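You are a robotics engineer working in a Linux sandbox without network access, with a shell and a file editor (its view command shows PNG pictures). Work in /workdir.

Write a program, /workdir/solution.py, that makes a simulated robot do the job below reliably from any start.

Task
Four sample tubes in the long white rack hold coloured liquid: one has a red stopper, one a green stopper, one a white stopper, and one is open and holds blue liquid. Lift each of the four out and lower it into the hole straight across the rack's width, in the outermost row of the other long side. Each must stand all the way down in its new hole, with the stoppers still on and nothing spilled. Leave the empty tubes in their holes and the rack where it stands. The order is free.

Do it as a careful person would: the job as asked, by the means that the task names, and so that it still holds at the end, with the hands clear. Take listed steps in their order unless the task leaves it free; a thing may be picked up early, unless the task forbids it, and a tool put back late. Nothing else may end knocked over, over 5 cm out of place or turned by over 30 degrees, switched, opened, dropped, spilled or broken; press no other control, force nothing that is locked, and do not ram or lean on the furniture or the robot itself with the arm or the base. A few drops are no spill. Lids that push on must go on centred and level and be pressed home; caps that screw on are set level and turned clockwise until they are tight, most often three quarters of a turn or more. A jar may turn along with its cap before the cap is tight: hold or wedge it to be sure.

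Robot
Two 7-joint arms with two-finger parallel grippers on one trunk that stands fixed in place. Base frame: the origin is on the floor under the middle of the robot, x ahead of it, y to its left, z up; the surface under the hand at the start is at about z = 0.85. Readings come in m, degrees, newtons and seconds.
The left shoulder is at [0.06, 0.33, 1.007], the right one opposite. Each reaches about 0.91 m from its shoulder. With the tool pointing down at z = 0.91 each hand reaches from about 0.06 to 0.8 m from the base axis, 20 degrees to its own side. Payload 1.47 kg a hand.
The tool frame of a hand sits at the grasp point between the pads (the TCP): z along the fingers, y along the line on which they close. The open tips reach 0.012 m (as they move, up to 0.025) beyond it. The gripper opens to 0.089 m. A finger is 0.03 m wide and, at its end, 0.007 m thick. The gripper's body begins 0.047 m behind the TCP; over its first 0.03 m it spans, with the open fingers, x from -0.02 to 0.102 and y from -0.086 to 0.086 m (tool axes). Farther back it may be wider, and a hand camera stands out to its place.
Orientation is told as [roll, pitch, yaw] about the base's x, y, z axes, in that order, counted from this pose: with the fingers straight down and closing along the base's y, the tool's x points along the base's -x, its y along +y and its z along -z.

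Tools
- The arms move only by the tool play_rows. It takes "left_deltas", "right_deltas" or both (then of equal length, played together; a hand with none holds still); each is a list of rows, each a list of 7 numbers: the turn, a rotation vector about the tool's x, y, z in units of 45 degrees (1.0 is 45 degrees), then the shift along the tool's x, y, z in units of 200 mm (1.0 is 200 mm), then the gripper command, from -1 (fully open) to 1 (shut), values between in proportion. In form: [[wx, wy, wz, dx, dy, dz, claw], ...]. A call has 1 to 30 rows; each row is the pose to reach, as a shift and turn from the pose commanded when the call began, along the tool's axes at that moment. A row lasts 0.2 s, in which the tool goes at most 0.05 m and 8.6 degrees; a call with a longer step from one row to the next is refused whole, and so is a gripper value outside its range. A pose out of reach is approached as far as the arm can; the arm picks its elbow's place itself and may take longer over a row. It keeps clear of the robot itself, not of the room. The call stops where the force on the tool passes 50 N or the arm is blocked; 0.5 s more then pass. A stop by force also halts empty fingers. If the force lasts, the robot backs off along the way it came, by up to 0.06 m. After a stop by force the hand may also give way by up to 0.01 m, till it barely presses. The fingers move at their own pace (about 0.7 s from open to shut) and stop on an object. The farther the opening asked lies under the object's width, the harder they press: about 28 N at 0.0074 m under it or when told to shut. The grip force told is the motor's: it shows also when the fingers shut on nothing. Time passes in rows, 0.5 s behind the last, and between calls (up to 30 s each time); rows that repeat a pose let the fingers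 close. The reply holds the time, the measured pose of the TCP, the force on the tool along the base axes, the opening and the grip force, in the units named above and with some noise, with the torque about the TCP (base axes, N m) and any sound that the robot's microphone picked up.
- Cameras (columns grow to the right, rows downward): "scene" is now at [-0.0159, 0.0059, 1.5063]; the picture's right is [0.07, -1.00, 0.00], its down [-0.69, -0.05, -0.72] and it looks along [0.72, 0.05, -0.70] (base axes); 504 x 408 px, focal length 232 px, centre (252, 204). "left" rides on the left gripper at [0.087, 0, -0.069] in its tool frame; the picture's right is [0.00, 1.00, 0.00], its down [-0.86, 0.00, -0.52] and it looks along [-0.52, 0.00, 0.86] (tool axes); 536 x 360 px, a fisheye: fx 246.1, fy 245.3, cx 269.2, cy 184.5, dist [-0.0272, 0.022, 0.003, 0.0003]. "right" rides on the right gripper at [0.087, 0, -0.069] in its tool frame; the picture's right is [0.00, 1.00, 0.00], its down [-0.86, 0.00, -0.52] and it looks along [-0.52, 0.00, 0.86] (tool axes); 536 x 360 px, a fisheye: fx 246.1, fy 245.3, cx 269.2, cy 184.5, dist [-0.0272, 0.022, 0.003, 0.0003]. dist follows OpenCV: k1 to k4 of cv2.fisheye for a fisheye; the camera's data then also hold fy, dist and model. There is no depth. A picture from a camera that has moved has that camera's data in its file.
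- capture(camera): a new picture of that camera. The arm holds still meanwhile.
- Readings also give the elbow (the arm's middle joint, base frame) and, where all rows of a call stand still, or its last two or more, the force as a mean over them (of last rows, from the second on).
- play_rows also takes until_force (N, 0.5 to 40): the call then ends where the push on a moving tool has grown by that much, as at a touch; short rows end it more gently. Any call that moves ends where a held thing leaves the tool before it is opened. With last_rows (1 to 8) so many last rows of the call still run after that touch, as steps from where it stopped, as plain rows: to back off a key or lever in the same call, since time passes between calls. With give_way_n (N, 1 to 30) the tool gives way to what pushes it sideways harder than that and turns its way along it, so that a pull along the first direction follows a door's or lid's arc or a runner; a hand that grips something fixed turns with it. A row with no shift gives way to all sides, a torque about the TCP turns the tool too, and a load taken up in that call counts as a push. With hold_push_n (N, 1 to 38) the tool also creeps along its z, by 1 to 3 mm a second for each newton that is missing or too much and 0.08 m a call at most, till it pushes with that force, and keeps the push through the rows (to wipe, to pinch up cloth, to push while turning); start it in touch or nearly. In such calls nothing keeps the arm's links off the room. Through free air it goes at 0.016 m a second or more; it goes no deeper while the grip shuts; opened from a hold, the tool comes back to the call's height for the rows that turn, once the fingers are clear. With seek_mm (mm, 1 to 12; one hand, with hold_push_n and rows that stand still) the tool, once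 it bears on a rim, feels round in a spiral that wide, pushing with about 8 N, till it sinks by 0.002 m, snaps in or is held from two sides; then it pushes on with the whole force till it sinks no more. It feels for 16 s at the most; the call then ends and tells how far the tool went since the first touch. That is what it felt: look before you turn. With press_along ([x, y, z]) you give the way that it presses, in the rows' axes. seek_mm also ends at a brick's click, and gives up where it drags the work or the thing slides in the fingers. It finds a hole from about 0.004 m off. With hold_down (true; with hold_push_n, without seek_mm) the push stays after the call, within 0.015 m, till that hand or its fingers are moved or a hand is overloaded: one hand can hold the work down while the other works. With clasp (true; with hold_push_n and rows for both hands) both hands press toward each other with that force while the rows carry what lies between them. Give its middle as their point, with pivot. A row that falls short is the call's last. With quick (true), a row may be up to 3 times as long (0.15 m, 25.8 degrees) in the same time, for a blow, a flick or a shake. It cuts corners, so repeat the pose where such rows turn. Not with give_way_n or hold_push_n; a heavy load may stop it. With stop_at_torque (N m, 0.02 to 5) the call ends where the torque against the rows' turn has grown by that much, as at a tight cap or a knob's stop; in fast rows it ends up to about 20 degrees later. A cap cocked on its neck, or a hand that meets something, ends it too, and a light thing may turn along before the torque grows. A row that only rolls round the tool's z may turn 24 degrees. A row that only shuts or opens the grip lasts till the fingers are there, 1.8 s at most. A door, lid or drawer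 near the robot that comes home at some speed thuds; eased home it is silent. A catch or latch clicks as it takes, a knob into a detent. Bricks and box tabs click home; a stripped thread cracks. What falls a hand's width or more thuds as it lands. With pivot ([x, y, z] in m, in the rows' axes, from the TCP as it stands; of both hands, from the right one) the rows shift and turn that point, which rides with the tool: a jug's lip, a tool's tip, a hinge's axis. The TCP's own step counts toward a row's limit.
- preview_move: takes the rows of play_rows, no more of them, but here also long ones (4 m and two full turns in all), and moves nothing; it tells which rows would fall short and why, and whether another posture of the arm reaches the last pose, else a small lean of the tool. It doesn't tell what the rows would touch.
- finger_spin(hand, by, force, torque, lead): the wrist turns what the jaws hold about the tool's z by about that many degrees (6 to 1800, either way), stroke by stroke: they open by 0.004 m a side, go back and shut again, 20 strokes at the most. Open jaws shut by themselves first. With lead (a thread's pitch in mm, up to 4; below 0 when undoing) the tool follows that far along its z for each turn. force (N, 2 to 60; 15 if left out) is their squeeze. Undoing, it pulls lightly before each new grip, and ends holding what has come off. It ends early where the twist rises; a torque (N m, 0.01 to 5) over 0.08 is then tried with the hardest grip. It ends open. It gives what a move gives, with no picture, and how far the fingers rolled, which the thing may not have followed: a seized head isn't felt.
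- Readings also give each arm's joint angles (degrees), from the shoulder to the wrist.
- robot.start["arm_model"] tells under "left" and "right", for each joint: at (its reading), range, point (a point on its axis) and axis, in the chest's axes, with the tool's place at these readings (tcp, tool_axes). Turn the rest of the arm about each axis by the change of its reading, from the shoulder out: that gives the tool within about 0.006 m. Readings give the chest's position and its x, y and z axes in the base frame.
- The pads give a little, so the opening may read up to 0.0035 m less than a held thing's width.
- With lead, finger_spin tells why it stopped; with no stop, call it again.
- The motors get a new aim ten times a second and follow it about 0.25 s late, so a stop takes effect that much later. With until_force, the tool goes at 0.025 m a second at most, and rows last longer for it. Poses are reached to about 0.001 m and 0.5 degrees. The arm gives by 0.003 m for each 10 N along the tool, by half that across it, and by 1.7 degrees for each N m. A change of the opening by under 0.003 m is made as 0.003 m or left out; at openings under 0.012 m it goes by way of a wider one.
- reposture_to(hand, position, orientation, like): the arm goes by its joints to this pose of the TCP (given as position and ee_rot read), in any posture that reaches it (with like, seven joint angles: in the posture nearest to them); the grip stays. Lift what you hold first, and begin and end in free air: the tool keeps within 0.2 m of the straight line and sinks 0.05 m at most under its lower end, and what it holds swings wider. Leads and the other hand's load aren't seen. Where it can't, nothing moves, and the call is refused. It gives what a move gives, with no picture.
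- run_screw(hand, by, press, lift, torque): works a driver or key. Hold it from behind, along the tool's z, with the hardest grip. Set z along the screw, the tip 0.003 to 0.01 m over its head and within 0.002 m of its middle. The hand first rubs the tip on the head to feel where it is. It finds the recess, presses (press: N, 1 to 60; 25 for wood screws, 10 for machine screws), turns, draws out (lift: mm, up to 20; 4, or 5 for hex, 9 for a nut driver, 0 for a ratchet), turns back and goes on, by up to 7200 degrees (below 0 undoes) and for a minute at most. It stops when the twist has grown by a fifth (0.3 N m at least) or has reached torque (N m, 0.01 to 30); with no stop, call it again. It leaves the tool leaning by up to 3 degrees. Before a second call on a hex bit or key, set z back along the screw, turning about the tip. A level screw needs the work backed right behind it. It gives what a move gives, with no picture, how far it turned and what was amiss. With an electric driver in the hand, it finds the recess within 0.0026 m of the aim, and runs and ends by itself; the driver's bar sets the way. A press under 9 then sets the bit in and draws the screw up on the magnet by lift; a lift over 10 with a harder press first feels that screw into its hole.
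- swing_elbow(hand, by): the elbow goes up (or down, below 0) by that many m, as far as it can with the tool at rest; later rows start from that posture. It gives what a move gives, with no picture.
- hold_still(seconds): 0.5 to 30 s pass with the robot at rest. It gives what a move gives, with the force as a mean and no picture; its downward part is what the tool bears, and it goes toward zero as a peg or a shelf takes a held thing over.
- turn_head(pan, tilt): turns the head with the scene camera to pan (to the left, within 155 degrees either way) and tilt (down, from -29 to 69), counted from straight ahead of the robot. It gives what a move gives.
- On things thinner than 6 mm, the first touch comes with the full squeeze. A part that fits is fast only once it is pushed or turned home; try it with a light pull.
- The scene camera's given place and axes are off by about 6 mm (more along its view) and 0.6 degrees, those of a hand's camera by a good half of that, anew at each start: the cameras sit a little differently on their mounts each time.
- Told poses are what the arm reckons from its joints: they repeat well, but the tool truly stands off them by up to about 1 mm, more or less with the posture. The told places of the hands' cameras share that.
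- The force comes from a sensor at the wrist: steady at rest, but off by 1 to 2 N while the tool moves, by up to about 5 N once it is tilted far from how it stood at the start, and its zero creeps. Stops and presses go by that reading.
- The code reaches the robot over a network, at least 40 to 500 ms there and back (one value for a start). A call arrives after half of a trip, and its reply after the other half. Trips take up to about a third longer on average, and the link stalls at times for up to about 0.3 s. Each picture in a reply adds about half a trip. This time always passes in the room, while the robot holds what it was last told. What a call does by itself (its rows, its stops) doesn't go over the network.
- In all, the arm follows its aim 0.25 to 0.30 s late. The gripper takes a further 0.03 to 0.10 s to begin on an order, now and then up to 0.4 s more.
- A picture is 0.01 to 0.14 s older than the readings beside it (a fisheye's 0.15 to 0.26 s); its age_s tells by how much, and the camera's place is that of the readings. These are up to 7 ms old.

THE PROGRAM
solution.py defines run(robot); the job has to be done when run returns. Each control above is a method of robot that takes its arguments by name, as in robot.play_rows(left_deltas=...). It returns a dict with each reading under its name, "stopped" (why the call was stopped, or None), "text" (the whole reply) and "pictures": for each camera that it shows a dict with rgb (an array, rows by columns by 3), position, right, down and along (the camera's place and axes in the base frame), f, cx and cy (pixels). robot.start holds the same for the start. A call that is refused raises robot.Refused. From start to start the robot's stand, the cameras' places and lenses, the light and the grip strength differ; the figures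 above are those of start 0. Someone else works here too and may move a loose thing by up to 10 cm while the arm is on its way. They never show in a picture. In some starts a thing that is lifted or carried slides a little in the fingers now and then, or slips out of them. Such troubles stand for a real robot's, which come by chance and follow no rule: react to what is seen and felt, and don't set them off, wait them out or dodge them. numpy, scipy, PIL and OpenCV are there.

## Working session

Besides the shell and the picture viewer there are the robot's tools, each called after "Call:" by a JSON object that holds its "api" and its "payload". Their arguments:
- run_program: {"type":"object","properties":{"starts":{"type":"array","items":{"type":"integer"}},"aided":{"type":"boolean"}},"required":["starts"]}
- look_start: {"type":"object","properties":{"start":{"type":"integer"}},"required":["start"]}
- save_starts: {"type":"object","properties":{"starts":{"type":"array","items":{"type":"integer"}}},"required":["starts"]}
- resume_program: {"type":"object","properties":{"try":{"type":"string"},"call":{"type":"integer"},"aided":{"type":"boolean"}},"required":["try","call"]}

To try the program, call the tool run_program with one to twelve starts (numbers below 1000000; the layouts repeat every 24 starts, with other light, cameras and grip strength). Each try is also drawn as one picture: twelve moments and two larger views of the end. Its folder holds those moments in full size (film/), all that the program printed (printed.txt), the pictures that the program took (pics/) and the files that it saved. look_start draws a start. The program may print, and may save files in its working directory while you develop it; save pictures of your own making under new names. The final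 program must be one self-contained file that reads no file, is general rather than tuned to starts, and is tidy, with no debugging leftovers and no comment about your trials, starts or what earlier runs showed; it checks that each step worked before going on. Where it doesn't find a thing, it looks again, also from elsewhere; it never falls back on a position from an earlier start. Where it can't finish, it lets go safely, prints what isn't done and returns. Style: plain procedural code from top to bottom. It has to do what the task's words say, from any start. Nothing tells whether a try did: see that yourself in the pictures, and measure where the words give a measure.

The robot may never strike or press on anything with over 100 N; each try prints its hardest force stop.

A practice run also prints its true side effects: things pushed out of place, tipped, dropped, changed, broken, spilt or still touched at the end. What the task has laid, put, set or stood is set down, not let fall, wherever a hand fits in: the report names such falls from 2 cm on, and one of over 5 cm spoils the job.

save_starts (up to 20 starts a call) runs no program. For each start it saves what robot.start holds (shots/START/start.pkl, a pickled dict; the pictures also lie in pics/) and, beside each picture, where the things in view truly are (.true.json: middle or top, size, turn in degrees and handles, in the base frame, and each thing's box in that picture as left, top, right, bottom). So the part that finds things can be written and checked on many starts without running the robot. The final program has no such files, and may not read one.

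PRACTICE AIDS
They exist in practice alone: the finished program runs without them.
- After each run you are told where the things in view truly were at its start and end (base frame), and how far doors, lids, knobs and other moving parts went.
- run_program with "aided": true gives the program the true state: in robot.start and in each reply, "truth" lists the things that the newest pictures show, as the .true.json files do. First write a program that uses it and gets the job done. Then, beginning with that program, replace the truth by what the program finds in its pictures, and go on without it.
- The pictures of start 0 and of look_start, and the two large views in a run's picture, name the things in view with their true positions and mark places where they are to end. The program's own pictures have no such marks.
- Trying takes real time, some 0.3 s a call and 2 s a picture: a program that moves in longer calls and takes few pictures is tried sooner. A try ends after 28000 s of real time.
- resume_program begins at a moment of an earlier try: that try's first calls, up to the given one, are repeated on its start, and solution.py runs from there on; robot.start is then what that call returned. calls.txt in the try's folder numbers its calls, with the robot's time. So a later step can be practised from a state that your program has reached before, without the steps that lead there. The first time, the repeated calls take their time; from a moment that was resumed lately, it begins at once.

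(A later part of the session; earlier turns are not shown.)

```bash
cd /workdir; cat dev/sol.py
```

```text
"""Moves the four sample tubes straight across the rack with one hand, guided by that hand's camera.

Poses are 4 x 4 matrices and lengths are in metres. The rack's frame lies in the middle of its top
plate: x across the rows, away from the robot, y along them, z up. A place is (row, column).
"""
from types import SimpleNamespace

import cv2
import numpy as np
from scipy.ndimage import gaussian_filter, map_coordinates
from scipy.spatial.transform import Rotation

# The rack and its tubes. Tops are heights over the plate for a tube that stands all the way down.
BENCH_HEIGHT = 0.85
RACK_HEIGHT = 0.1025
ROWS, COLUMNS = 4, 15
ROW_PITCH, COLUMN_PITCH = 0.02162, 0.01522
HOLE_RADIUS = 0.0067
HOLE_DEPTH = 0.0645
TUBE_RADIUS = 0.006
TUBE_TOP = 0.0355
STOPPER_TOP = 0.0465
OUTER_PLACES = [(row, column) for row in (0, ROWS - 1) for column in range(COLUMNS)]

# The least score by which each sample counts as seen.
SAMPLES = {'red-stoppered': 0.35, 'green-stoppered': 0.2, 'white-stoppered': 0.8, 'open blue': 0.1}

# The hand.
UP = np.array([0.0, 0.0, 1.0])
TOOL_DOWN = np.diag([-1.0, 1.0, -1.0])
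CAMERA_PLACE = np.array([0.0867, 0.0, -0.0686])
CAMERA_AXES = Rotation.from_euler('zy', [90, -31.15], degrees=True).as_matrix()
SIDES = {'left': 1, 'right': -1}
WIDE, NARROW, FIRM = 0.089, 0.026, 0.005

# Joint angles with the elbow out, in which an arm covers the middle of the bench far from its limits.
POSTURE = [-25, 50, 90, 90, -50, 100, -110]

# Places of the TCP over the bench, for the left hand; the right one mirrors them.
PARKED = (0.33, 0.36, 1.2)
LOOKOUTS = [(0.42, 0.05, 1.2), (0.58, 0.15, 1.2), (0.5, 0.35, 1.2), (0.3, 0.2, 1.2)]

# Views of the rack: the TCP's place in the rack's frame, and the tool's pitch in degrees.
SURVEY = [((0.01, 0.0, 0.13), 0), ((-0.012, 0.05, 0.1), -25), ((-0.012, -0.05, 0.1), -25)]
SURVEY_SHIFTS = [(0, 0, 0), (-0.015, 0.02, 0), (-0.03, -0.02, 0.01)]

# Ways to hold a tube: a point of its axis in the tool's frame, the tool's slant in degrees, the point's height over
# the plate. On the slant, the fingers' corners take the glass and miss the stopper. In the end columns the fingers
# come straight down, to stay above the rack's end wall.
SLANT_HOLD = ((-0.01225, 0, 0.01955), 28, 0.021)
END_HOLD = ((0, 0, 0.015), 0, 0.027)

# Heights over the plate.
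TCP_CLEAR, FOOT_CLEAR, FOOT_NEAR = 0.09, 0.066, 0.029

# The way down a hole: the foot's height at the end of each stretch, and the length of its rows.
DESCENT = [(0.003, 0.004), (-0.022, 0.001), (-0.046, 0.001), (-HOLE_DEPTH - 0.004, 0.001)]
ATTEMPTS = 3


class Trouble(Exception):
    """A step did not work."""


# Geometry

def frame(position=(0, 0, 0), axes=np.eye(3)):
    pose = np.eye(4)
    pose[:3, :3], pose[:3, 3] = axes, position
    return pose


def turn(rotation_vector):
    return Rotation.from_rotvec(rotation_vector).as_matrix()


def into(pose, points):
    return (points - pose[:3, 3]) @ pose[:3, :3]


def out_of(pose, points):
    return points @ pose[:3, :3].T + pose[:3, 3]


def distance(pose, other):
    return np.linalg.norm(pose[:3, 3] - other[:3, 3])


def unit(vectors):
    return vectors / np.linalg.norm(vectors, axis=-1, keepdims=True)


def circle(radius, angles):
    return radius * np.stack([np.cos(angles), np.sin(angles), 0 * angles], -1)


def flat_grid(half_x, half_y, cell):
    x, y = np.mgrid[-half_x:half_x + cell / 2:cell, -half_y:half_y + cell / 2:cell]
    return np.stack([x, y, 0 * x], -1)


def hole(row, column):
    """The middle of a hole's mouth in the rack's frame."""
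    row, column = np.broadcast_arrays(row, column)
    return np.stack([(row - (ROWS - 1) / 2) * ROW_PITCH, (column - (COLUMNS - 1) / 2) * COLUMN_PITCH, 0 * row], -1)


# Fitting outlines to pictures

def project(picture, points):
    """The pixels of points in the camera's frame, through the fisheye lens."""
    radius = np.hypot(points[..., 0], points[..., 1]) + 1e-12
    angle = np.arctan2(radius, points[..., 2])
    bent = angle * np.polyval([*picture['dist'][::-1], 1], angle ** 2)
    return points[..., :2] * (bent / radius)[..., None] * [picture['f'], picture['fy']] + [picture['cx'], picture['cy']]


def colours(picture, points):
    """The colours seen at a two-dimensional array of points in the camera's frame."""
    pixels = project(picture, points).astype(np.float32)
    return cv2.remap(picture['rgb'], pixels[..., 0], pixels[..., 1], cv2.INTER_LINEAR).astype(np.float32)


def gradient_of(grey):
    return [gaussian_filter(grey.astype(float), 0.8, order=order) for order in ((0, 1), (1, 0))]


def trace(picture, lines):
    """The middle pixel and the normal of each piece of some polylines. Normals point from dark to bright."""
    corners = project(picture, lines)
    along = unit(np.diff(corners, axis=-2))
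    return (corners[..., 1:, :] + corners[..., :-1, :]) / 2, along[..., ::-1] * [-1, 1]


def slope_at(gradient, pixels, normals):
    right, down = (map_coordinates(part, [pixels[..., 1], pixels[..., 0]], order=3) for part in gradient)
    return right * normals[..., 0] + down * normals[..., 1]


def find_edges(gradient, pixels, normals, reach, least_slope):
    """How many pixels along each normal the steepest edge lies; infinity where there is none."""
    steps = np.arange(-reach, reach + 0.01, 0.5)
    slopes = slope_at(gradient, pixels[..., None, :] + normals[..., None, :] * steps[:, None], normals[..., None, :])
    peak = slopes[..., 1:-1].argmax(-1)
    before, top, after = (np.take_along_axis(slopes, peak[..., None] + k, -1)[..., 0] for k in range(3))
    offsets = steps[peak + 1] + 0.25 * (after - before) / np.maximum(2 * top - before - after, 1e-6)
    return np.where((top > least_slope) & (top > before) & (top > after), offsets, np.inf)


def fit_outline(picture, gradient, outline, spread, reaches, least_slope):
    """Robustly fits the polylines outline(x) to the picture's edges, for x of about the size of spread.

    Blur lets dark shapes swell or shrink a little, which is fitted along with x.
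    Gives x and the share of the outline that then lies on an edge.
    """
    x = np.zeros(len(spread))
    for reach in reaches:
        pixels, normals = trace(picture, outline(x * spread))
        offsets = find_edges(gradient, pixels, normals, reach, least_slope).ravel()
        found = np.isfinite(offsets)
        shifts = [trace(picture, outline((x + 0.01 * axis) * spread))[0] - pixels for axis in np.eye(len(x))]
        effects = [(shift * normals).sum(-1).ravel() / 0.01 for shift in shifts]
        jacobian = np.array([*effects, np.full(len(offsets), 0.3)])[:, found]
        misses = offsets[found]
        for _ in range(6):
            weighted = jacobian * 10 / (1 + (5 * misses / reach) ** 2)
            step = np.linalg.solve(weighted @ jacobian.T + np.eye(len(x) + 1), weighted @ offsets[found] - [*x, 0])
            misses = offsets[found] - step @ jacobian
        x += step[:-1]
    return x * spread, np.sum(abs(misses) < 0.5) / len(offsets)


# Seeing the rack

def rims(rows, columns):
    centres = hole(np.array(rows)[:, None], np.array(columns))
    return centres[..., None, :] + circle(HOLE_RADIUS, np.linspace(0, 2 * np.pi, 25))


def search_rack(picture, camera):
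    """The rack's rough pose in the base frame, from matching its grid of holes to the picture as seen from above."""
    cell = 0.002
    plate, area = flat_grid(0.042, 0.116, cell), flat_grid(0.26, 0.26, cell)
    centres = hole(np.arange(ROWS)[:, None], np.arange(COLUMNS)).reshape(-1, 3)
    gap = np.linalg.norm(plate[:, :, None] - centres, axis=-1).min(-1) - HOLE_RADIUS
    template = np.clip(gap / cell + 0.5, 0, 1).astype(np.float32)
    best, pose = -np.inf, None
    for height in BENCH_HEIGHT + RACK_HEIGHT + np.arange(-0.015, 0.016, 0.005):
        middle = camera[:3, 3] + camera[:3, 2] * (height - camera[2, 3]) / camera[2, 2]
        grey = colours(picture, into(camera, middle + area)).mean(2)
        detail = np.clip(grey - gaussian_filter(grey, 3), -8, 8)
        for yaw in range(-90, 90, 3):
            turned = cv2.warpAffine(detail, cv2.getRotationMatrix2D([len(area) // 2] * 2, -yaw, 1), detail.shape)
            _, score, _, (j, i) = cv2.minMaxLoc(cv2.matchTemplate(turned, template, cv2.TM_CCOEFF))
            if score > best:
                best, pose = score, frame(middle, turn(UP * np.radians(yaw))) @ frame(area[i, j] - plate[0, 0])
    return pose


def fit_rack(picture, guess):
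    """Refines the rack's pose in the camera's frame on the rims of its holes. Gives None if they don't fit."""
    gradient = gradient_of(np.log(np.maximum(picture['rgb'].mean(2), 60)))
    for _ in range(3):
        x, share = fit_outline(picture, gradient,
                               lambda x: out_of(guess @ frame(x[:3], turn(x[3:])), rims(range(ROWS), range(COLUMNS))),
                               np.repeat([0.005, 0.01], 3), (4, 3, 2, 1.5, 1.5), 0.015)
        guess = guess @ frame(x[:3], turn(x[3:]))
        # The grid repeats, so make sure that no shift by whole holes covers more rims.
        beyond = out_of(guess, rims(range(-3, ROWS + 3), range(-7, COLUMNS + 7)))
        seen = np.mean(abs(find_edges(gradient, *trace(picture, beyond), 1.5, 0.015)) < 0.5, -1)
        covered = np.lib.stride_tricks.sliding_window_view(seen ** 2, (ROWS, COLUMNS)).sum((2, 3))
        if covered.max() < covered[3, 7] + 0.5:
            return guess if share > 0.5 else None
        guess = guess @ frame(hole(*np.unravel_index(covered.argmax(), covered.shape)) - hole(3, 7))
    return None


def finger_edges(opening):
    """The outlines of the two wide open fingers in the tool's frame, as the hand's camera sees them."""
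    ends = np.array([[(0.017, 0.0062, 0.0062), (0.017, 0.0062, -0.0058)],
                     [(0.017, 0.002, 0.0082), (0.017, 0.0052, 0.0082)],
                     [(-0.009, 0, 0.0099), (0.009, 0, 0.0099)],
                     [(-0.0134, 0, -0.02), (-0.0134, 0, 0.006)]]) + [0, opening / 2, 0]
    lines = np.linspace(ends[:, 0], ends[:, 1], 11, axis=1)
    return np.concatenate([lines[:, ::-1], lines * [1, -1, 1]])


def fit_mount(views, opening):
    """The camera's true pose on the hand: its axes from the plate being level, its place from the fingers."""
    in_tool = [view.tool[2, :3] for view in views] + list(np.eye(3))
    in_camera = [view.rack[:3, 2] for view in views] + list(CAMERA_AXES)
    axes = Rotation.align_vectors(in_tool, in_camera, [1] * len(views) + [0.05] * 3)[0].as_matrix()
    # Only the fingers are dark in all the views.
    brightest = np.max([view.picture['rgb'].mean(2) for view in views], 0)
    shift, share = fit_outline(views[0].picture, gradient_of(np.minimum(brightest, np.median(brightest))),
                               lambda x: into(frame(CAMERA_PLACE + x, axes), finger_edges(opening)),
                               np.full(3, 0.005), (20, 14, 10, 6, 4, 2, 1.5), 4)
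    return frame(CAMERA_PLACE + shift, axes) if share > 0.6 else None


# Seeing the tubes

def purity(rgb, channel):
    """How far one colour channel stands out over the other two, as the upper quartile of each row of colours."""
    others = np.delete(rgb, channel, -1).max(-1)
    return np.percentile((rgb[..., channel] - others) / (rgb[..., channel] + 0.1), 75, axis=-1)


def plate_colour(view):
    strips = hole(np.arange(ROWS - 1)[:, None] + 0.5, np.arange(COLUMNS))
    return np.percentile(colours(view.picture, out_of(view.rack, strips)), 70, axis=(0, 1))


def sample_scores(view):
    """For each sample, how much each outer hole looks as if that sample stood in it."""
    def seen(points):
        return colours(view.picture, out_of(view.rack, points)) / plate_colour(view)

    mouths = hole(*np.transpose(OUTER_PLACES))[:, None]
    disc = np.concatenate([circle(radius, np.arange(12) * np.pi / 6) for radius in (0.002, 0.0045)])
    stopper = seen(mouths + disc + UP * STOPPER_TOP)
    sight = into(view.rack, np.zeros(3)) - mouths
    wall = circle(TUBE_RADIUS, np.arctan2(sight[..., 1], sight[..., 0]) + np.linspace(-0.8, 0.8, 7))
    liquid = seen(np.hstack([mouths + wall + UP * height for height in np.linspace(0, 0.007, 8)]))
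    dark, bright = np.percentile(stopper.min(-1), [15, 85], axis=1)
    return purity(stopper, 0), purity(stopper, 1), dark - (bright - dark), purity(liquid, 2)


def find_samples(views):
    """The places of the samples that the views agree on."""
    places = {}
    for (name, least), scores in zip(SAMPLES.items(), np.mean([sample_scores(view) for view in views], 0)):
        score, place = max(pair for pair in zip(scores, OUTER_PLACES) if pair[1] not in places.values())
        if score > least:
            places[name] = place
    return places


def tube_profile(picture, camera, start, length):
    """The colour pattern down a held tube's near side (lip, label, liquid), in steps of a quarter millimetre."""
    depths = start + np.arange(0, length, 0.00025)
    wall = circle(TUBE_RADIUS, np.radians(np.linspace(-45, 45, 19))) + depths[:, None, None] * UP
    profile = np.log(colours(picture, into(camera, wall)).mean(1) + 10)
    return profile - gaussian_filter(profile, (16, 0))


def find_slide(picture, tube):
    """How far the tube has slid down in the fingers since it was gripped, or None if it isn't seen."""
    before = tube_profile(tube.picture, tube.camera, tube.lip - 0.004, 0.032)
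    now = tube_profile(picture, tube.camera, tube.lip - 0.014, 0.072)
    scores = cv2.matchTemplate(now, before, cv2.TM_CCOEFF_NORMED).ravel()
    return scores.argmax() * 0.00025 - 0.01 if scores.max() > 0.7 else None


def foot_edges(camera, foot):
    """The outline of the dark part of a held tube's round foot, in the camera's frame."""
    upward = unit(-foot)
    centre = foot + upward * TUBE_RADIUS
    sight = unit(centre - camera[:3, 3])
    side = unit(np.cross(upward, sight))
    bend = centre + circle(0.97 * TUBE_RADIUS, np.linspace(0, np.pi, 19)) @ [side, np.cross(side, sight), sight]
    wall = np.linspace(0.003, 0.03, 10)[:, None] * upward
    return into(camera, np.concatenate([bend[0] + wall[::-1], bend, bend[-1] + wall]))


def find_foot(view, tube):
    """Where the held tube's foot, whose depth is known, is in the hold's frame, or None if it isn't seen."""
    # With the dark tones cut off, the liquid's edge does not outdo that of the paler glass tip.
    gradient = gradient_of(np.maximum((view.picture['rgb'] / plate_colour(view)).min(2), 0.45))
    guesses = flat_grid(0.025, 0.005, 0.001).reshape(-1, 3) + UP * tube.foot[2]
    outlines = np.array([foot_edges(tube.camera, guess) for guess in guesses])
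    guess = guesses[slope_at(gradient, *trace(view.picture, outlines)).sum(1).argmax()]
    shift, share = fit_outline(view.picture, gradient, lambda x: foot_edges(tube.camera, guess + [*x, 0]),
                               np.full(2, 0.002), (2.5, 2, 1.5), 0.025)
    return guess + [*shift, 0] if share > 0.6 else None


# Moving the hand

def reading(rig, name):
    return rig.readings[f'{rig.hand}_{name}']


def tool_pose(rig):
    axes = Rotation.from_euler('xyz', reading(rig, 'ee_rot'), degrees=True).as_matrix() @ TOOL_DOWN
    return frame(reading(rig, 'position'), axes)


def use_hand(rig, hand):
    rig.hand = hand
    rig.aim, rig.opening, rig.mount = tool_pose(rig), WIDE, frame(CAMERA_PLACE, CAMERA_AXES)


def try_move(rig, goal, step=0.04, **guard):
    """Moves the hand straight to a pose and lets it settle. Tells whether it got there without a stop."""
    change = np.linalg.inv(rig.aim) @ goal
    shift, twist = change[:3, 3], Rotation.from_matrix(change[:3, :3]).as_rotvec(degrees=True)
    count = int(np.clip(np.ceil(max(np.linalg.norm(shift) / step, np.linalg.norm(twist) / 8)), 1, 28))
    parts = [*(np.arange(count) + 1) / count, 1, 1]
    rows = [np.r_[twist * part / 45, shift * part / 0.2, 1 - 2 * rig.opening / WIDE].tolist() for part in parts]
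    rig.readings = rig.robot.play_rows(**{f'{rig.hand}_deltas': rows}, **guard)
    rig.popped |= 'pop' in str(rig.readings.get('heard'))
    reached = tool_pose(rig)
    arrived = not rig.readings['stopped'] and distance(reached, goal) < 0.004
    # After a touch, the robot's aim stays on the line of the move.
    part = 1 if arrived else into(rig.aim, reached[:3, 3]) @ shift / max(shift @ shift, 1e-9)
    on_line = rig.aim @ frame(shift * part, turn(np.radians(twist) * part))
    rig.aim = on_line if distance(reached, on_line) < 0.0018 else reached
    return arrived


def move(rig, goal, step=0.04, **guard):
    """Moves the hand to a pose, with a second go if it falls short without having touched anything."""
    for _ in range(2):
        if try_move(rig, goal, step, **guard):
            return
        if rig.readings['stopped']:
            raise Trouble(rig.readings['stopped'])
    raise Trouble('the hand does not reach its place')


def set_fingers(rig, opening):
    rig.opening = opening
    try_move(rig, rig.aim)


def holds_tube(rig):
    return rig.opening < NARROW and rig.opening + 0.0007 < reading(rig, 'width') < 0.017


def over_bench(rig, place):
    return frame(np.multiply(place, [1, SIDES[rig.hand], 1]), TOOL_DOWN)


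def over_rack(rig, point, pitch=0):
    """The tool's pose at a point of the rack's frame, pointing down, with the fingers closing along the rows."""
    yaw = np.degrees(np.arctan2(rig.rack[1, 0], rig.rack[0, 0]))
    axes = Rotation.from_euler('yz', [pitch, yaw], degrees=True).as_matrix() @ TOOL_DOWN
    return frame(out_of(rig.rack, np.multiply(point, [1, 1, 0])) + UP * point[2], axes)


def upright_at(rig, tube, point):
    """The tool's pose that holds the tube upright with its foot at a point of the rack's frame."""
    foot = frame(tube.foot, turn(np.cross(UP, unit(tube.foot))))
    return over_rack(rig, point) @ np.linalg.inv(tube.hold @ foot)


def offset_from(rig, place, point):
    """Where a point of the tool's frame is, counted from a hole's mouth along the rack's axes."""
    return into(rig.rack, out_of(tool_pose(rig), point)) - hole(*place)


def foot_offset(rig, tube, place):
    return offset_from(rig, place, out_of(tube.hold, tube.foot))


def rise(rig, height, point=np.zeros(3), **guard):
    """Takes the hand straight up until a point of the tool's frame is at least this far over the plate."""
    way = rig.rack[2, 3] + height - out_of(rig.aim, point)[2]
    if way > 0.001:
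        move(rig, frame(UP * way) @ rig.aim, 0.01, **guard)


# Looking

def look(rig):
    """Takes a picture and measures the rack in it, searching all of it if need be. Gives None if no rack is seen."""
    picture = rig.robot.capture(camera=rig.hand)['pictures'][rig.hand]
    tool = tool_pose(rig)
    camera = tool @ rig.mount
    seen = None if rig.rack is None else fit_rack(picture, np.linalg.inv(camera) @ rig.rack)
    if seen is None:
        seen = fit_rack(picture, np.linalg.inv(camera) @ search_rack(picture, camera))
    if seen is None:
        return None
    rig.rack = camera @ seen
    return SimpleNamespace(picture=picture, tool=tool, rack=seen)


def look_around(rig):
    """Looks for the rack from one lookout after another. Tells whether it was found."""
    return any(try_move(rig, over_bench(rig, lookout)) and look(rig) for lookout in LOOKOUTS)


def take_up(rig, hand):
    """Parks the other hand and brings this one over the bench in its working posture."""
    use_hand(rig, 'left' if hand == 'right' else 'right')
    try_move(rig, over_bench(rig, PARKED))
    use_hand(rig, hand)
    move(rig, over_bench(rig, LOOKOUTS[0]))
    try:
        rig.readings = rig.robot.reposture_to(hand=hand, position=rig.aim[:3, 3].tolist(), orientation=[0, 0, 0],
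                                              like=POSTURE)
    except rig.robot.Refused as refusal:
        print(f'The {hand} arm keeps its posture: {refusal}')


def choose_hand(rig):
    """Finds the rack and takes up the hand on its side."""
    use_hand(rig, 'left')
    if not look(rig):
        for hand in SIDES:
            take_up(rig, hand)
            if look_around(rig):
                break
        else:
            raise Trouble('the rack was not found')
    take_up(rig, 'left' if rig.rack[1, 3] > 0.02 else 'right')


def survey(rig):
    """Views the rack from three sides to calibrate the camera and find the samples; again from elsewhere if need be."""
    places = {}
    rig.opening = WIDE
    for shift in SURVEY_SHIFTS:
        views = [try_move(rig, over_rack(rig, np.add(point, shift), pitch)) and look(rig) for point, pitch in SURVEY]
        if not all(views):
            look_around(rig)
            continue
        mount = fit_mount(views, reading(rig, 'width'))
        if mount is not None:
            rig.mount, rig.rack = mount, views[-1].tool @ mount @ views[-1].rack
            places = find_samples(views)
        if len(places) == len(SAMPLES):
            break
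    return places


# Handling a tube

def grip(rig, place):
    """Grips the tube that stands at a place, and notes how it sits in the hand."""
    point, slant, height = END_HOLD if place[1] in (0, COLUMNS - 1) else SLANT_HOLD
    hold = frame(point, turn(np.radians([0, slant, 0])))
    rig.opening = NARROW
    for _ in range(4):
        rise(rig, TCP_CLEAR)
        move(rig, over_rack(rig, hole(*place) + UP * TCP_CLEAR) @ np.linalg.inv(hold))
        if not look(rig) or np.hypot(*offset_from(rig, place, hold[:3, 3])[:2]) > 0.003:
            continue
        try_move(rig, over_rack(rig, hole(*place) + UP * height) @ np.linalg.inv(hold), 0.005, until_force=4)
        if look(rig) and all(abs(offset_from(rig, place, hold[:3, 3]) - UP * height) < 0.0012):
            break
        rig.aim = tool_pose(rig)
    else:
        raise Trouble('the fingers could not be centred on the tube')
    set_fingers(rig, FIRM)
    view = look(rig)
    if not view or not holds_tube(rig):
        raise Trouble('the grip did not take')
    height = offset_from(rig, place, hold[:3, 3])[2]
    return SimpleNamespace(source=place, hold=hold, camera=np.linalg.inv(hold) @ rig.mount, picture=view.picture,
                           lip=height - TUBE_TOP, foot=UP * (height + HOLE_DEPTH))


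def check_hold(rig):
    if not holds_tube(rig):
        raise Trouble('the tube has left the fingers')


def lift(rig, tube, height):
    """Draws the held tube straight up until its foot is at least this far over the plate."""
    rise(rig, height, out_of(tube.hold, tube.foot), until_force=4)
    check_hold(rig)


def against_plate(rig, tube):
    """Whether the camera sees the foot against the white plate. Against anything darker its glass tip doesn't show."""
    eye, foot = into(rig.rack, out_of(tool_pose(rig) @ tube.hold, np.array([tube.camera[:3, 3], tube.foot])))
    behind = eye + (foot - eye) * eye[2] / (eye[2] - foot[2])
    return foot[2] > 0.015 and all(abs(behind[:2]) < hole(ROWS - 1, COLUMNS - 1)[:2] + 0.005)


def watch(rig, tube):
    """Measures the rack and the held tube anew. Tells whether both were seen."""
    check_hold(rig)
    view = look(rig)
    slide = view and find_slide(view.picture, tube)
    if slide is None:
        return False
    tube.foot[2] = tube.lip + TUBE_TOP + HOLE_DEPTH + slide
    foot = find_foot(view, tube) if against_plate(rig, tube) else tube.foot
    if foot is not None:
        tube.foot = foot
    return foot is not None


def line_up(rig, tube, place, height):
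    """Brings the foot to a height over a hole. Only the tube's own hole is approached without seeing it."""
    for _ in range(4):
        move(rig, upright_at(rig, tube, hole(*place) + UP * height), 0.01)
        seen = watch(rig, tube) or place == tube.source
        miss = np.linalg.norm(foot_offset(rig, tube, place) - UP * height)
        if seen and miss < 0.001 + 0.04 * height:
            return
        if miss > 0.008:
            lift(rig, tube, FOOT_CLEAR)
            move(rig, upright_at(rig, tube, hole(*place) + UP * FOOT_CLEAR), 0.01)
    raise Trouble('the tube could not be lined up with the hole')


def feel_round(rig):
    """Lets a foot that has caught on a hole's rim feel its way in and sink on, under a light push."""
    try_move(rig, rig.aim, hold_push_n=4, seek_mm=3, press_along=(-UP @ rig.aim[:3, :3]).tolist())
    rig.aim = tool_pose(rig)


def is_down(rig, tube, place):
    """Whether the foot is at the hole's floor, or as near to it as the fingers let it go."""
    gap = foot_offset(rig, tube, place)[2] + HOLE_DEPTH
    slid_up = max(0, tube.lip + TUBE_TOP + HOLE_DEPTH - tube.foot[2])
    return -0.005 < gap < 0.003 + slid_up


def stand(rig, tube, place):
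    """Lifts the held tube clear of the others, carries it over a hole and lowers it to the hole's floor."""
    lift(rig, tube, FOOT_CLEAR)
    line_up(rig, tube, place, FOOT_CLEAR)
    for attempt in range(ATTEMPTS):
        line_up(rig, tube, place, FOOT_NEAR)
        for height, step in DESCENT:
            if not try_move(rig, upright_at(rig, tube, hole(*place) + UP * height), step, until_force=2):
                break
        watch(rig, tube)
        # A foot that stops at the plate may have swung aside since it was measured, so measure it again first.
        if attempt > 0 or foot_offset(rig, tube, place)[2] < -0.002:
            for _ in range(ATTEMPTS):
                if not is_down(rig, tube, place):
                    feel_round(rig)
                    watch(rig, tube)
        if is_down(rig, tube, place):
            return
        lift(rig, tube, FOOT_NEAR)
    raise Trouble('the tube does not go down the hole')


def let_go(rig):
    """Opens the fingers and draws them straight up."""
    set_fingers(rig, NARROW)
    rise(rig, TCP_CLEAR)


def across(place):
    return ROWS - 1 - place[0], place[1]


def transfer(rig, name, source):
    """Moves a tube across the rack. If that fails, it is stood back in its own hole, or else in one between the two."""
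    try:
        tube = grip(rig, source)
    except Trouble as trouble:
        print(f'The {name} tube: {trouble}.')
        return let_go(rig)
    for place in (across(source), across(source), source, *[(row, source[1]) for row in range(1, ROWS - 1)]):
        try:
            stand(rig, tube, place)
            break
        except Trouble as trouble:
            print(f'The {name} tube at hole {place}: {trouble}.')
            if not holds_tube(rig):
                break
    else:
        raise Trouble(f'no hole takes the {name} tube, which stays in the hand')
    let_go(rig)


def run(robot):
    rig = SimpleNamespace(robot=robot, readings=robot.start, rack=None, popped=False)
    sources, places = {}, {}
    try:
        choose_hand(rig)
        sources = places = survey(rig)
        for name in ATTEMPTS * list(SAMPLES):
            if name in places and places[name] == sources.setdefault(name, places[name]):
                transfer(rig, name, places[name])
                places = survey(rig)
        try_move(rig, over_bench(rig, PARKED))
    except (Trouble, robot.Refused) as trouble:
        print(f'Stopped: {trouble}.')
    undone = [name for name in SAMPLES if name not in sources or places.get(name) != across(sources[name])]
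    print(f"Not done: the {', '.join(undone)} tube." if undone else 'All four tubes stand in their new holes.')
    if rig.popped:
        print('Not done: a stopper was heard to come off.')
```

```bash
cd /workdir; cat dev/tail.py; cat dev/stat.py; cat dev/u24.py; python3 dev/stat.py runs/037_* | tail -80
```

```text
import pickle, time
_LOG=open('log.txt','w'); _V=[]
np.set_printoptions(precision=2,suppress=True,linewidth=250)
def _p(*a): print(*a,file=_LOG,flush=True)
_try_move=try_move
def try_move(rig,goal,step=0.04,**g):
    r=_try_move(rig,goal,step,**g); T=tool_pose(rig); R=rig.readings
    snd=[l for l in R['text'].split('\n') if 'sound' in l or 'heard' in l or 'out of reach' in l]; snd and print(R['t'],*snd)
    _p('move',R['t'],rig.hand,T[:3,3]*1e3,'err',(T[:3,3]-goal[:3,3])*1e3,Rotation.from_matrix(T[:3,:3]@goal[:3,:3].T).as_rotvec(degrees=True),'F',R.get(rig.hand+'_mean force',R[rig.hand+'_force']),'w',reading(rig,'width'),reading(rig,'grasp_force'),g,r,(R['stopped'] or '')[:250].replace('the force on the tool changed by as much as was asked','FORCE'),*snd,'J',R[rig.hand+'_joint angles'],'aimerr',(T[:3,3]-rig.aim[:3,3])*1e3,R.get('heard',''))
    return r
_look=look
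def look(rig):
    v=_look(rig)
    if v is None: print(rig.readings['t'],'no rack'); _p('   nolook'); return v
    _V.append(v); _p('   look',rig.rack[:3,3]*1e3,Rotation.from_matrix(rig.rack[:3,:3]).as_rotvec(degrees=True)); return v
_watch=watch
def watch(rig,tube):
    r=_watch(rig,tube); _V[-1].tube=dict(vars(tube),foot=tube.foot.copy()); sl=(tube.foot[2]-tube.lip-TUBE_TOP-HOLE_DEPTH)*1e3; (not r or abs(tube.foot-getattr(tube,'shown',UP*(tube.foot[2]-sl/1e3))).max()>0.002) and (print(rig.readings['t'],'watch',r,'slide %.1f'%sl,tube.foot*1e3),setattr(tube,'shown',tube.foot.copy())); _p('   watch',r,'foot',tube.foot*1e3,'slide %.2f'%((tube.foot[2]-tube.lip-TUBE_TOP-HOLE_DEPTH)*1e3),'off',foot_offset(rig,tube,(0,tube.source[1]))*1e3); return r
_grip=grip
def grip(rig,place):
    t=_grip(rig,place); t.prior=into(tool_pose(rig)@t.hold,out_of(rig.rack,hole(*place)-UP*HOLE_DEPTH)); _p('   prior',t.prior*1e3); return t
_fs=find_samples
def find_samples(views):
    r=_fs(views); S=np.mean([sample_scores(v) for v in views],0); _p('   samples',r,np.sort(S,1)[:,-2:].ravel()); return r
_fm=fit_mount
def fit_mount(views,o):
    r=_fm(views,o); _p('   mount',None if r is None else ((r[:3,3]-CAMERA_PLACE)*1e3,Rotation.from_matrix(r[:3,:3]@CAMERA_AXES.T).as_rotvec(degrees=True))); return r
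_run=run
def run(robot):
    try: _run(robot)
    finally: pickle.dump([vars(v) for v in _V],open('views.pkl','wb'))
import sys,re,numpy as np
np.set_printoptions(precision=2,suppress=True,linewidth=200)
num=lambda s:np.array([float(x) for x in s.split()])
E=[];C=[]
for run in sys.argv[1:]:
    L=open(run+'/log.txt').read().split('\n'); o=[]; grips=set()
    last=None
    for i,l in enumerate(L):
        m=re.match(r'move (\S+) \w+ \[(.*?)\] err \[(.*?)\] \[(.*?)\] F \[(.*?)\] w (\S+) (\S+) (\{.*?\}) (\w+)',l)
        if m:
            p,e=num(m[2]),num(m[3])
            if float(m[6])<0.02: grips.add(round(float(m[7])))
            if m[9]=='False' or 'seek' in m[8]: o.append('%s:z%.0f(%s)'%(m[1],p[2],'seek' if 'seek' in m[8] else m[8][15:-1].strip()))
            if '2}' in m[8]: E.append(e[:2])
    w=[re.search(r'off \[(.*?)\]',l)[1] for l in L if 'watch' in l]
    fl=[num(x)[2] for x in w if num(x)[2]<-55]
    print(run[5:],'grip',sorted(grips),'floor',np.array(fl),' '.join(o))
E=np.array(E); print(E.mean(0),E.std(0))
import sys,re
for run in sys.argv[1:]:
    o=[];last=None
    for l in open(run+'/log.txt'):
        m=re.match(r'move (\S+) \w+ \[(.*?)\] err \[(.*?)\] \[(.*?)\] F \[(.*?)\] w (\S+) (\S+)',l)
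        if m:
            w=float(m[6])*1e3
            if w>20: last=None; continue
            if last is None: o.append('| %.1f'%w)
            elif abs(w-last)>0.15: o.append('>%.1f@z%.0f'%(w,float(m[2].split()[2])))
            last=w
    print(run[5:],*o)
037_start121 grip [16, 17, 18, 19, 20, 27, 28] floor [-64.54 -64.56 -64.55 -64.42] 62.3:z985(2) 117.5:z985(2) 172.3:z986(2) 227.9:z995(2)
037_start122 grip [16, 17, 18, 19, 28] floor [-64.58 -64.55 -64.54 -64.39] 45.9:z1044(2) 56.2:z984(seek) 109.9:z985(2) 163.2:z985(2) 217.2:z995(2)
037_start123 grip [15, 16, 17] floor [-64.53 -64.61 -64.59 -64.65] 52.9:z986(2) 101.5:z986(2) 148.8:z985(2) 196.9:z995(2)
037_start124 grip [22, 23, 24] floor [-64.54 -64.54 -64.78 -64.56] 59.0:z985(2) 109.5:z985(2) 145.9:z1044(2) 155.8:z984(seek) 207.3:z995(2)
037_start125 grip [22, 23, 24] floor [-64.76 -64.63 -64.53 -64.88] 54.2:z985(2) 102.6:z985(2) 150.6:z985(2) 185.8:z1054(2) 210.3:z993(seek)
037_start126 grip [17, 27, 28] floor [-64.56 -64.59 -64.56 -64.34] 61.2:z985(2) 116.7:z985(2) 172.1:z985(2) 227.5:z994(2)
037_start127 grip [17, 18] floor [-64.55 -64.7  -64.55 -64.64] 60.2:z985(2) 105.7:z1010(2) 126.5:z984(seek) 178.1:z984(2) 230.3:z995(2)
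037_start128 grip [22, 23, 24] floor [-64.79 -64.56 -64.8  -64.64] 49.9:z1011(2) 57.4:z985(seek) 107.2:z985(2) 156.9:z986(2) 207.2:z995(2)
037_start129 grip [14, 15, 18, 19] floor [-64.53 -64.52 -64.55 -64.52] 60.7:z984(2) 116.1:z984(2) 171.4:z985(2) 227.4:z995(2)
037_start130 grip [16, 17, 26, 27, 28] floor [-64.56 -64.62 -64.63 -64.26] 56.0:z985(2) 105.9:z985(2) 155.5:z986(2) 205.2:z994(2)
037_start131 grip [16, 17, 18, 19] floor [-64.57 -64.57 -64.52 -63.81] 55.6:z985(2) 105.3:z985(2) 154.9:z985(2) 195.5:z1066(2) 206.5:z1006(seek)
037_start132 grip [16, 17, 19, 20, 28, 29] floor [-64.78 -64.62 -64.57 -64.62] 52.6:z1010(2) 59.8:z984(seek) 113.6:z985(2) 166.3:z984(2) 220.1:z994(2)
[0.06 0.07] [0.3  0.35]
```

```bash
cd /workdir; python3 dev/u24.py runs/037_*; cat runs/037_start131/printed.txt; grep -n "" runs/037_start131/log.txt | sed -n '/:move 17[0-9]/,$p' | cut -c1-230 | head -90
```

```text
037_start121 | 12.4 | 12.4 | 12.4 | 12.4
037_start122 | 12.4 | 12.4 | 12.4 | 12.4
037_start123 | 12.4 | 12.4 >12.0@z1080 | 12.4 | 12.4 >11.5@z1126
037_start124 | 12.4 | 12.4 | 12.4 | 12.4
037_start125 | 12.5 >12.0@z1116 | 12.5 | 12.5 | 12.5
037_start126 | 12.3 | 12.3 | 12.3 | 12.3
037_start127 | 12.5 | 12.5 | 12.5 | 12.5
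037_start128 | 12.5 >11.7@z1011 | 12.5 | 12.5 >12.0@z1116 | 12.5
037_start129 | 12.4 | 12.4 | 12.4 | 12.4
037_start130 | 12.4 | 12.4 | 12.4 | 12.4
037_start131 | 12.3 >12.0@z1052 | 12.3 | 12.3 | 12.3
037_start132 | 12.6 >11.5@z1115 | 12.6 | 12.6 | 12.6
183.0 watch True slide 10.5 [ -0.18  -0.69 102.06]
All four tubes stand in their new holes.
104:move 171.5 right [ 497.  -106.7  995.2] err [0.8  0.39 0.12] [ 0.   -0.3   0.09] F [-0.07, 0.35, -0.18] w 0.0255 0.1 {'until_force': 4} True  J [-47.3, 45.4, 98.4, 105.8, -45.2, 84.6, -120.6] aimerr [0.8  0.39 0.12] 
105:   look [463.04  -0.43 953.06] [0.01 0.07 0.45]
106:move 173.9 right [ 497.2 -106.8  995.2] err [1.   0.29 0.12] [0.2  0.2  0.09] F [-0.21, 0.33, -0.01] w 0.0123 17.8 {} True  J [-47.0, 45.6, 98.2, 105.4, -44.9, 84.9, -120.9] aimerr [1.   0.29 0.12] 
107:   look [463.03  -0.44 953.25] [0.02 0.12 0.42]
108:   prior [ 0.72 -0.28 91.56]
109:move 180.5 right [ 496.3 -107.2 1125.8] err [ 0.1  -0.11 -0.  ] [0.2  0.2  0.09] F [-0.11, 0.25, -0.27] w 0.0123 18.2 {'until_force': 4} True  J [-40.8, 37.7, 100.7, 83.9, -37.5, 101.4, -126.5] aimerr [ 0.1  -0.11 -0.  ] 
110:move 183.0 right [ 431.3 -107.2 1125.4] err [-0.09  0.01 -0.44] [0.2  0.2  0.08] F [-0.23, 0.16, -0.16] w 0.0123 18.0 {} True  J [-53.4, 39.4, 115.7, 96.8, -35.3, 100.4, -119.4] aimerr [-0.09  0.01 -0.44] 
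111:   look [463.06  -0.14 952.57] [ 0.01 -0.06  0.34]
112:   watch True foot [ -0.18  -0.69 102.06] slide 10.50 off [-0.13 -0.6  55.82]
113:move 185.0 right [ 431.9 -106.5 1135.5] err [ 0.51  0.71 -0.13] [0.2  0.2  0.08] F [-0.1, 0.29, -0.06] w 0.0123 18.8 {'until_force': 4} True  J [-52.6, 38.6, 115.4, 94.6, -34.9, 101.7, -119.9] aimerr [ 0.51  0.71 -0.13] 
114:move 186.2 right [ 431.9 -106.5 1135.4] err [ 0.61  0.47 -0.18] [-0.19  0.1   0.16] F [-0.08, 0.37, -0.14] w 0.0123 18.3 {} True  J [-52.6, 38.6, 115.4, 94.6, -34.9, 101.7, -119.9] aimerr [ 0.61  0.47 -0.18] 
115:move 187.5 right [ 431.9 -106.5 1135.4] err [ 0.61  0.47 -0.18] [-0.19  0.1   0.16] F [-0.07, 0.35, -0.14] w 0.0123 18.1 {} True  J [-52.6, 38.6, 115.4, 94.6, -34.9, 101.7, -119.9] aimerr [ 0.61  0.47 -0.18] 
116:   look [462.77  -0.22 952.89] [-0.06 -0.09  0.34]
117:   watch True foot [  0.47  -0.67 102.06] slide 10.50 off [ 0.15  0.11 65.39]
118:move 189.9 right [ 431.2 -106.7 1098.8] err [ 0.3   0.35 -0.21] [ 0.03 -0.14  0.16] F [0.0, 0.34, -0.25] w 0.0123 18.0 {} True  J [-55.3, 41.7, 116.0, 102.4, -37.2, 96.5, -118.0] aimerr [ 0.3   0.35 -0.21] 
119:   look [462.67  -0.48 952.94] [-0.08  0.11  0.38]
120:   watch True foot [ -0.28  -0.72 102.06] slide 10.50 off [ 1.3   0.58 28.6 ]
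121:move 192.9 right [ 431.5 -107.  1073. ] err [ 0.52  0.34 -0.21] [ 0.19 -0.06  0.12] F [0.02, 0.32, -0.19] w 0.0123 17.9 {'until_force': 2} True  J [-56.1, 43.5, 114.9, 106.6, -38.4, 93.5, -117.1] aimerr [ 0.52  0.34 -0.21] 
122:move 195.5 right [ 431.6 -107.1 1065.9] err [ 0.62  0.24 17.69] [ 0.19 -0.06  0.02] F [-0.1, 0.3, 0.4] w 0.0123 18.5 {'until_force': 2} False stopped in row 10 (right hand): FORCE; the commanded pose now lies on the row's line
123:   look [463.07  -0.5  952.9 ] [-0.06  0.06  0.31]
124:   watch True foot [ -0.28  -0.72 102.31] slide 10.75 off [ 0.47  0.61 -4.45]
125:move 206.5 right [ 432.9 -108.8 1006.3] err [  1.92  -1.46 -59.6 ] [0.49 0.35 0.12] F [-0.13, 0.48, 0.94] w 0.0123 18.2 {'hold_push_n': 4, 'seek_mm': 3, 'press_along': [-0.002736529433876347, -0.007100294025545998, 0.999971048
126:   look [462.91  -0.37 953.06] [-0.01 -0.02  0.44]
127:   watch True foot [ -0.28  -0.72 102.06] slide 10.50 off [  0.83  -0.54 -63.81]
128:move 208.3 right [ 433.  -108.7 1006.5] err [0.1 0.1 0.2] [0. 0. 0.] F [-0.04, 0.37, -0.06] w 0.0255 0.0 {} True  J [-57.3, 47.1, 110.5, 116.1, -42.6, 85.4, -115.2] aimerr [0.1 0.1 0.2] 
129:move 210.2 right [ 432.8 -108.9 1043.6] err [-0.1  -0.1   0.54] [-0.  0.  0.] F [-0.2, 0.28, 0.03] w 0.0255 0.1 {} True  J [-56.8, 45.6, 113.2, 111.0, -40.1, 90.1, -116.3] aimerr [-0.1  -0.1   0.54] 
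130:move 212.0 right [ 472.7   -0.8 1083.8] err [-0.21 -0.51  0.74] [ 0.2  -0.3  -0.14] F [0.23, 0.57, 0.13] w 0.0888 0.0 {} True  J [-22.2, 37.8, 89.9, 83.3, -38.1, 94.9, -116.7] aimerr [-0.21 -0.51  0.74] 
131:   look [463.15  -0.73 952.46] [ 0.09 -0.04  0.45]
132:move 214.2 right [ 450.9   49.  1053.2] err [ 0.14 -0.18  0.67] [ 0.09 -0.2   0.1 ] F [-0.13, 0.59, 0.02] w 0.0888 0.0 {} True  J [-30.6, 27.8, 97.3, 106.4, -53.4, 72.6, -100.7] aimerr [ 0.14 -0.18  0.67] 
133:   look [464.01  -0.54 952.72] [-0.05 -0.    0.48]
134:move 216.3 right [ 452.9  -50.7 1053.4] err [ 0.47 -0.06  0.64] [ 0.09 -0.2   0.06] F [-0.19, -0.29, 0.01] w 0.0888 0.1 {} True  J [-57.9, 39.0, 118.8, 120.5, -58.5, 75.3, -103.2] aimerr [ 0.47 -0.06  0.64] 
135:   look [463.67  -0.77 952.31] [-0.13  0.13  0.33]
136:   mount (array([-2.31, -0.  , -0.27]), array([ 0.04, -0.23,  0.34]))
137:   samples {'red-stoppered': (0, 9), 'green-stoppered': (0, 6), 'white-stoppered': (0, 3), 'open blue': (0, 0)} [0.1  0.56 0.   0.35 0.68 0.88 0.03 0.34]
138:move 220.0 right [ 328.2 -360.6 1199.1] err [-1.8 -0.6 -0.9] [ 0.2 -0.  -0.1] F [-0.52, -0.35, 0.02] w 0.0888 0.1 {} True  J [-86.8, 62.4, 147.7, 102.6, -37.4, 129.0, -128.8] aimerr [0. 0. 0.] 
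```

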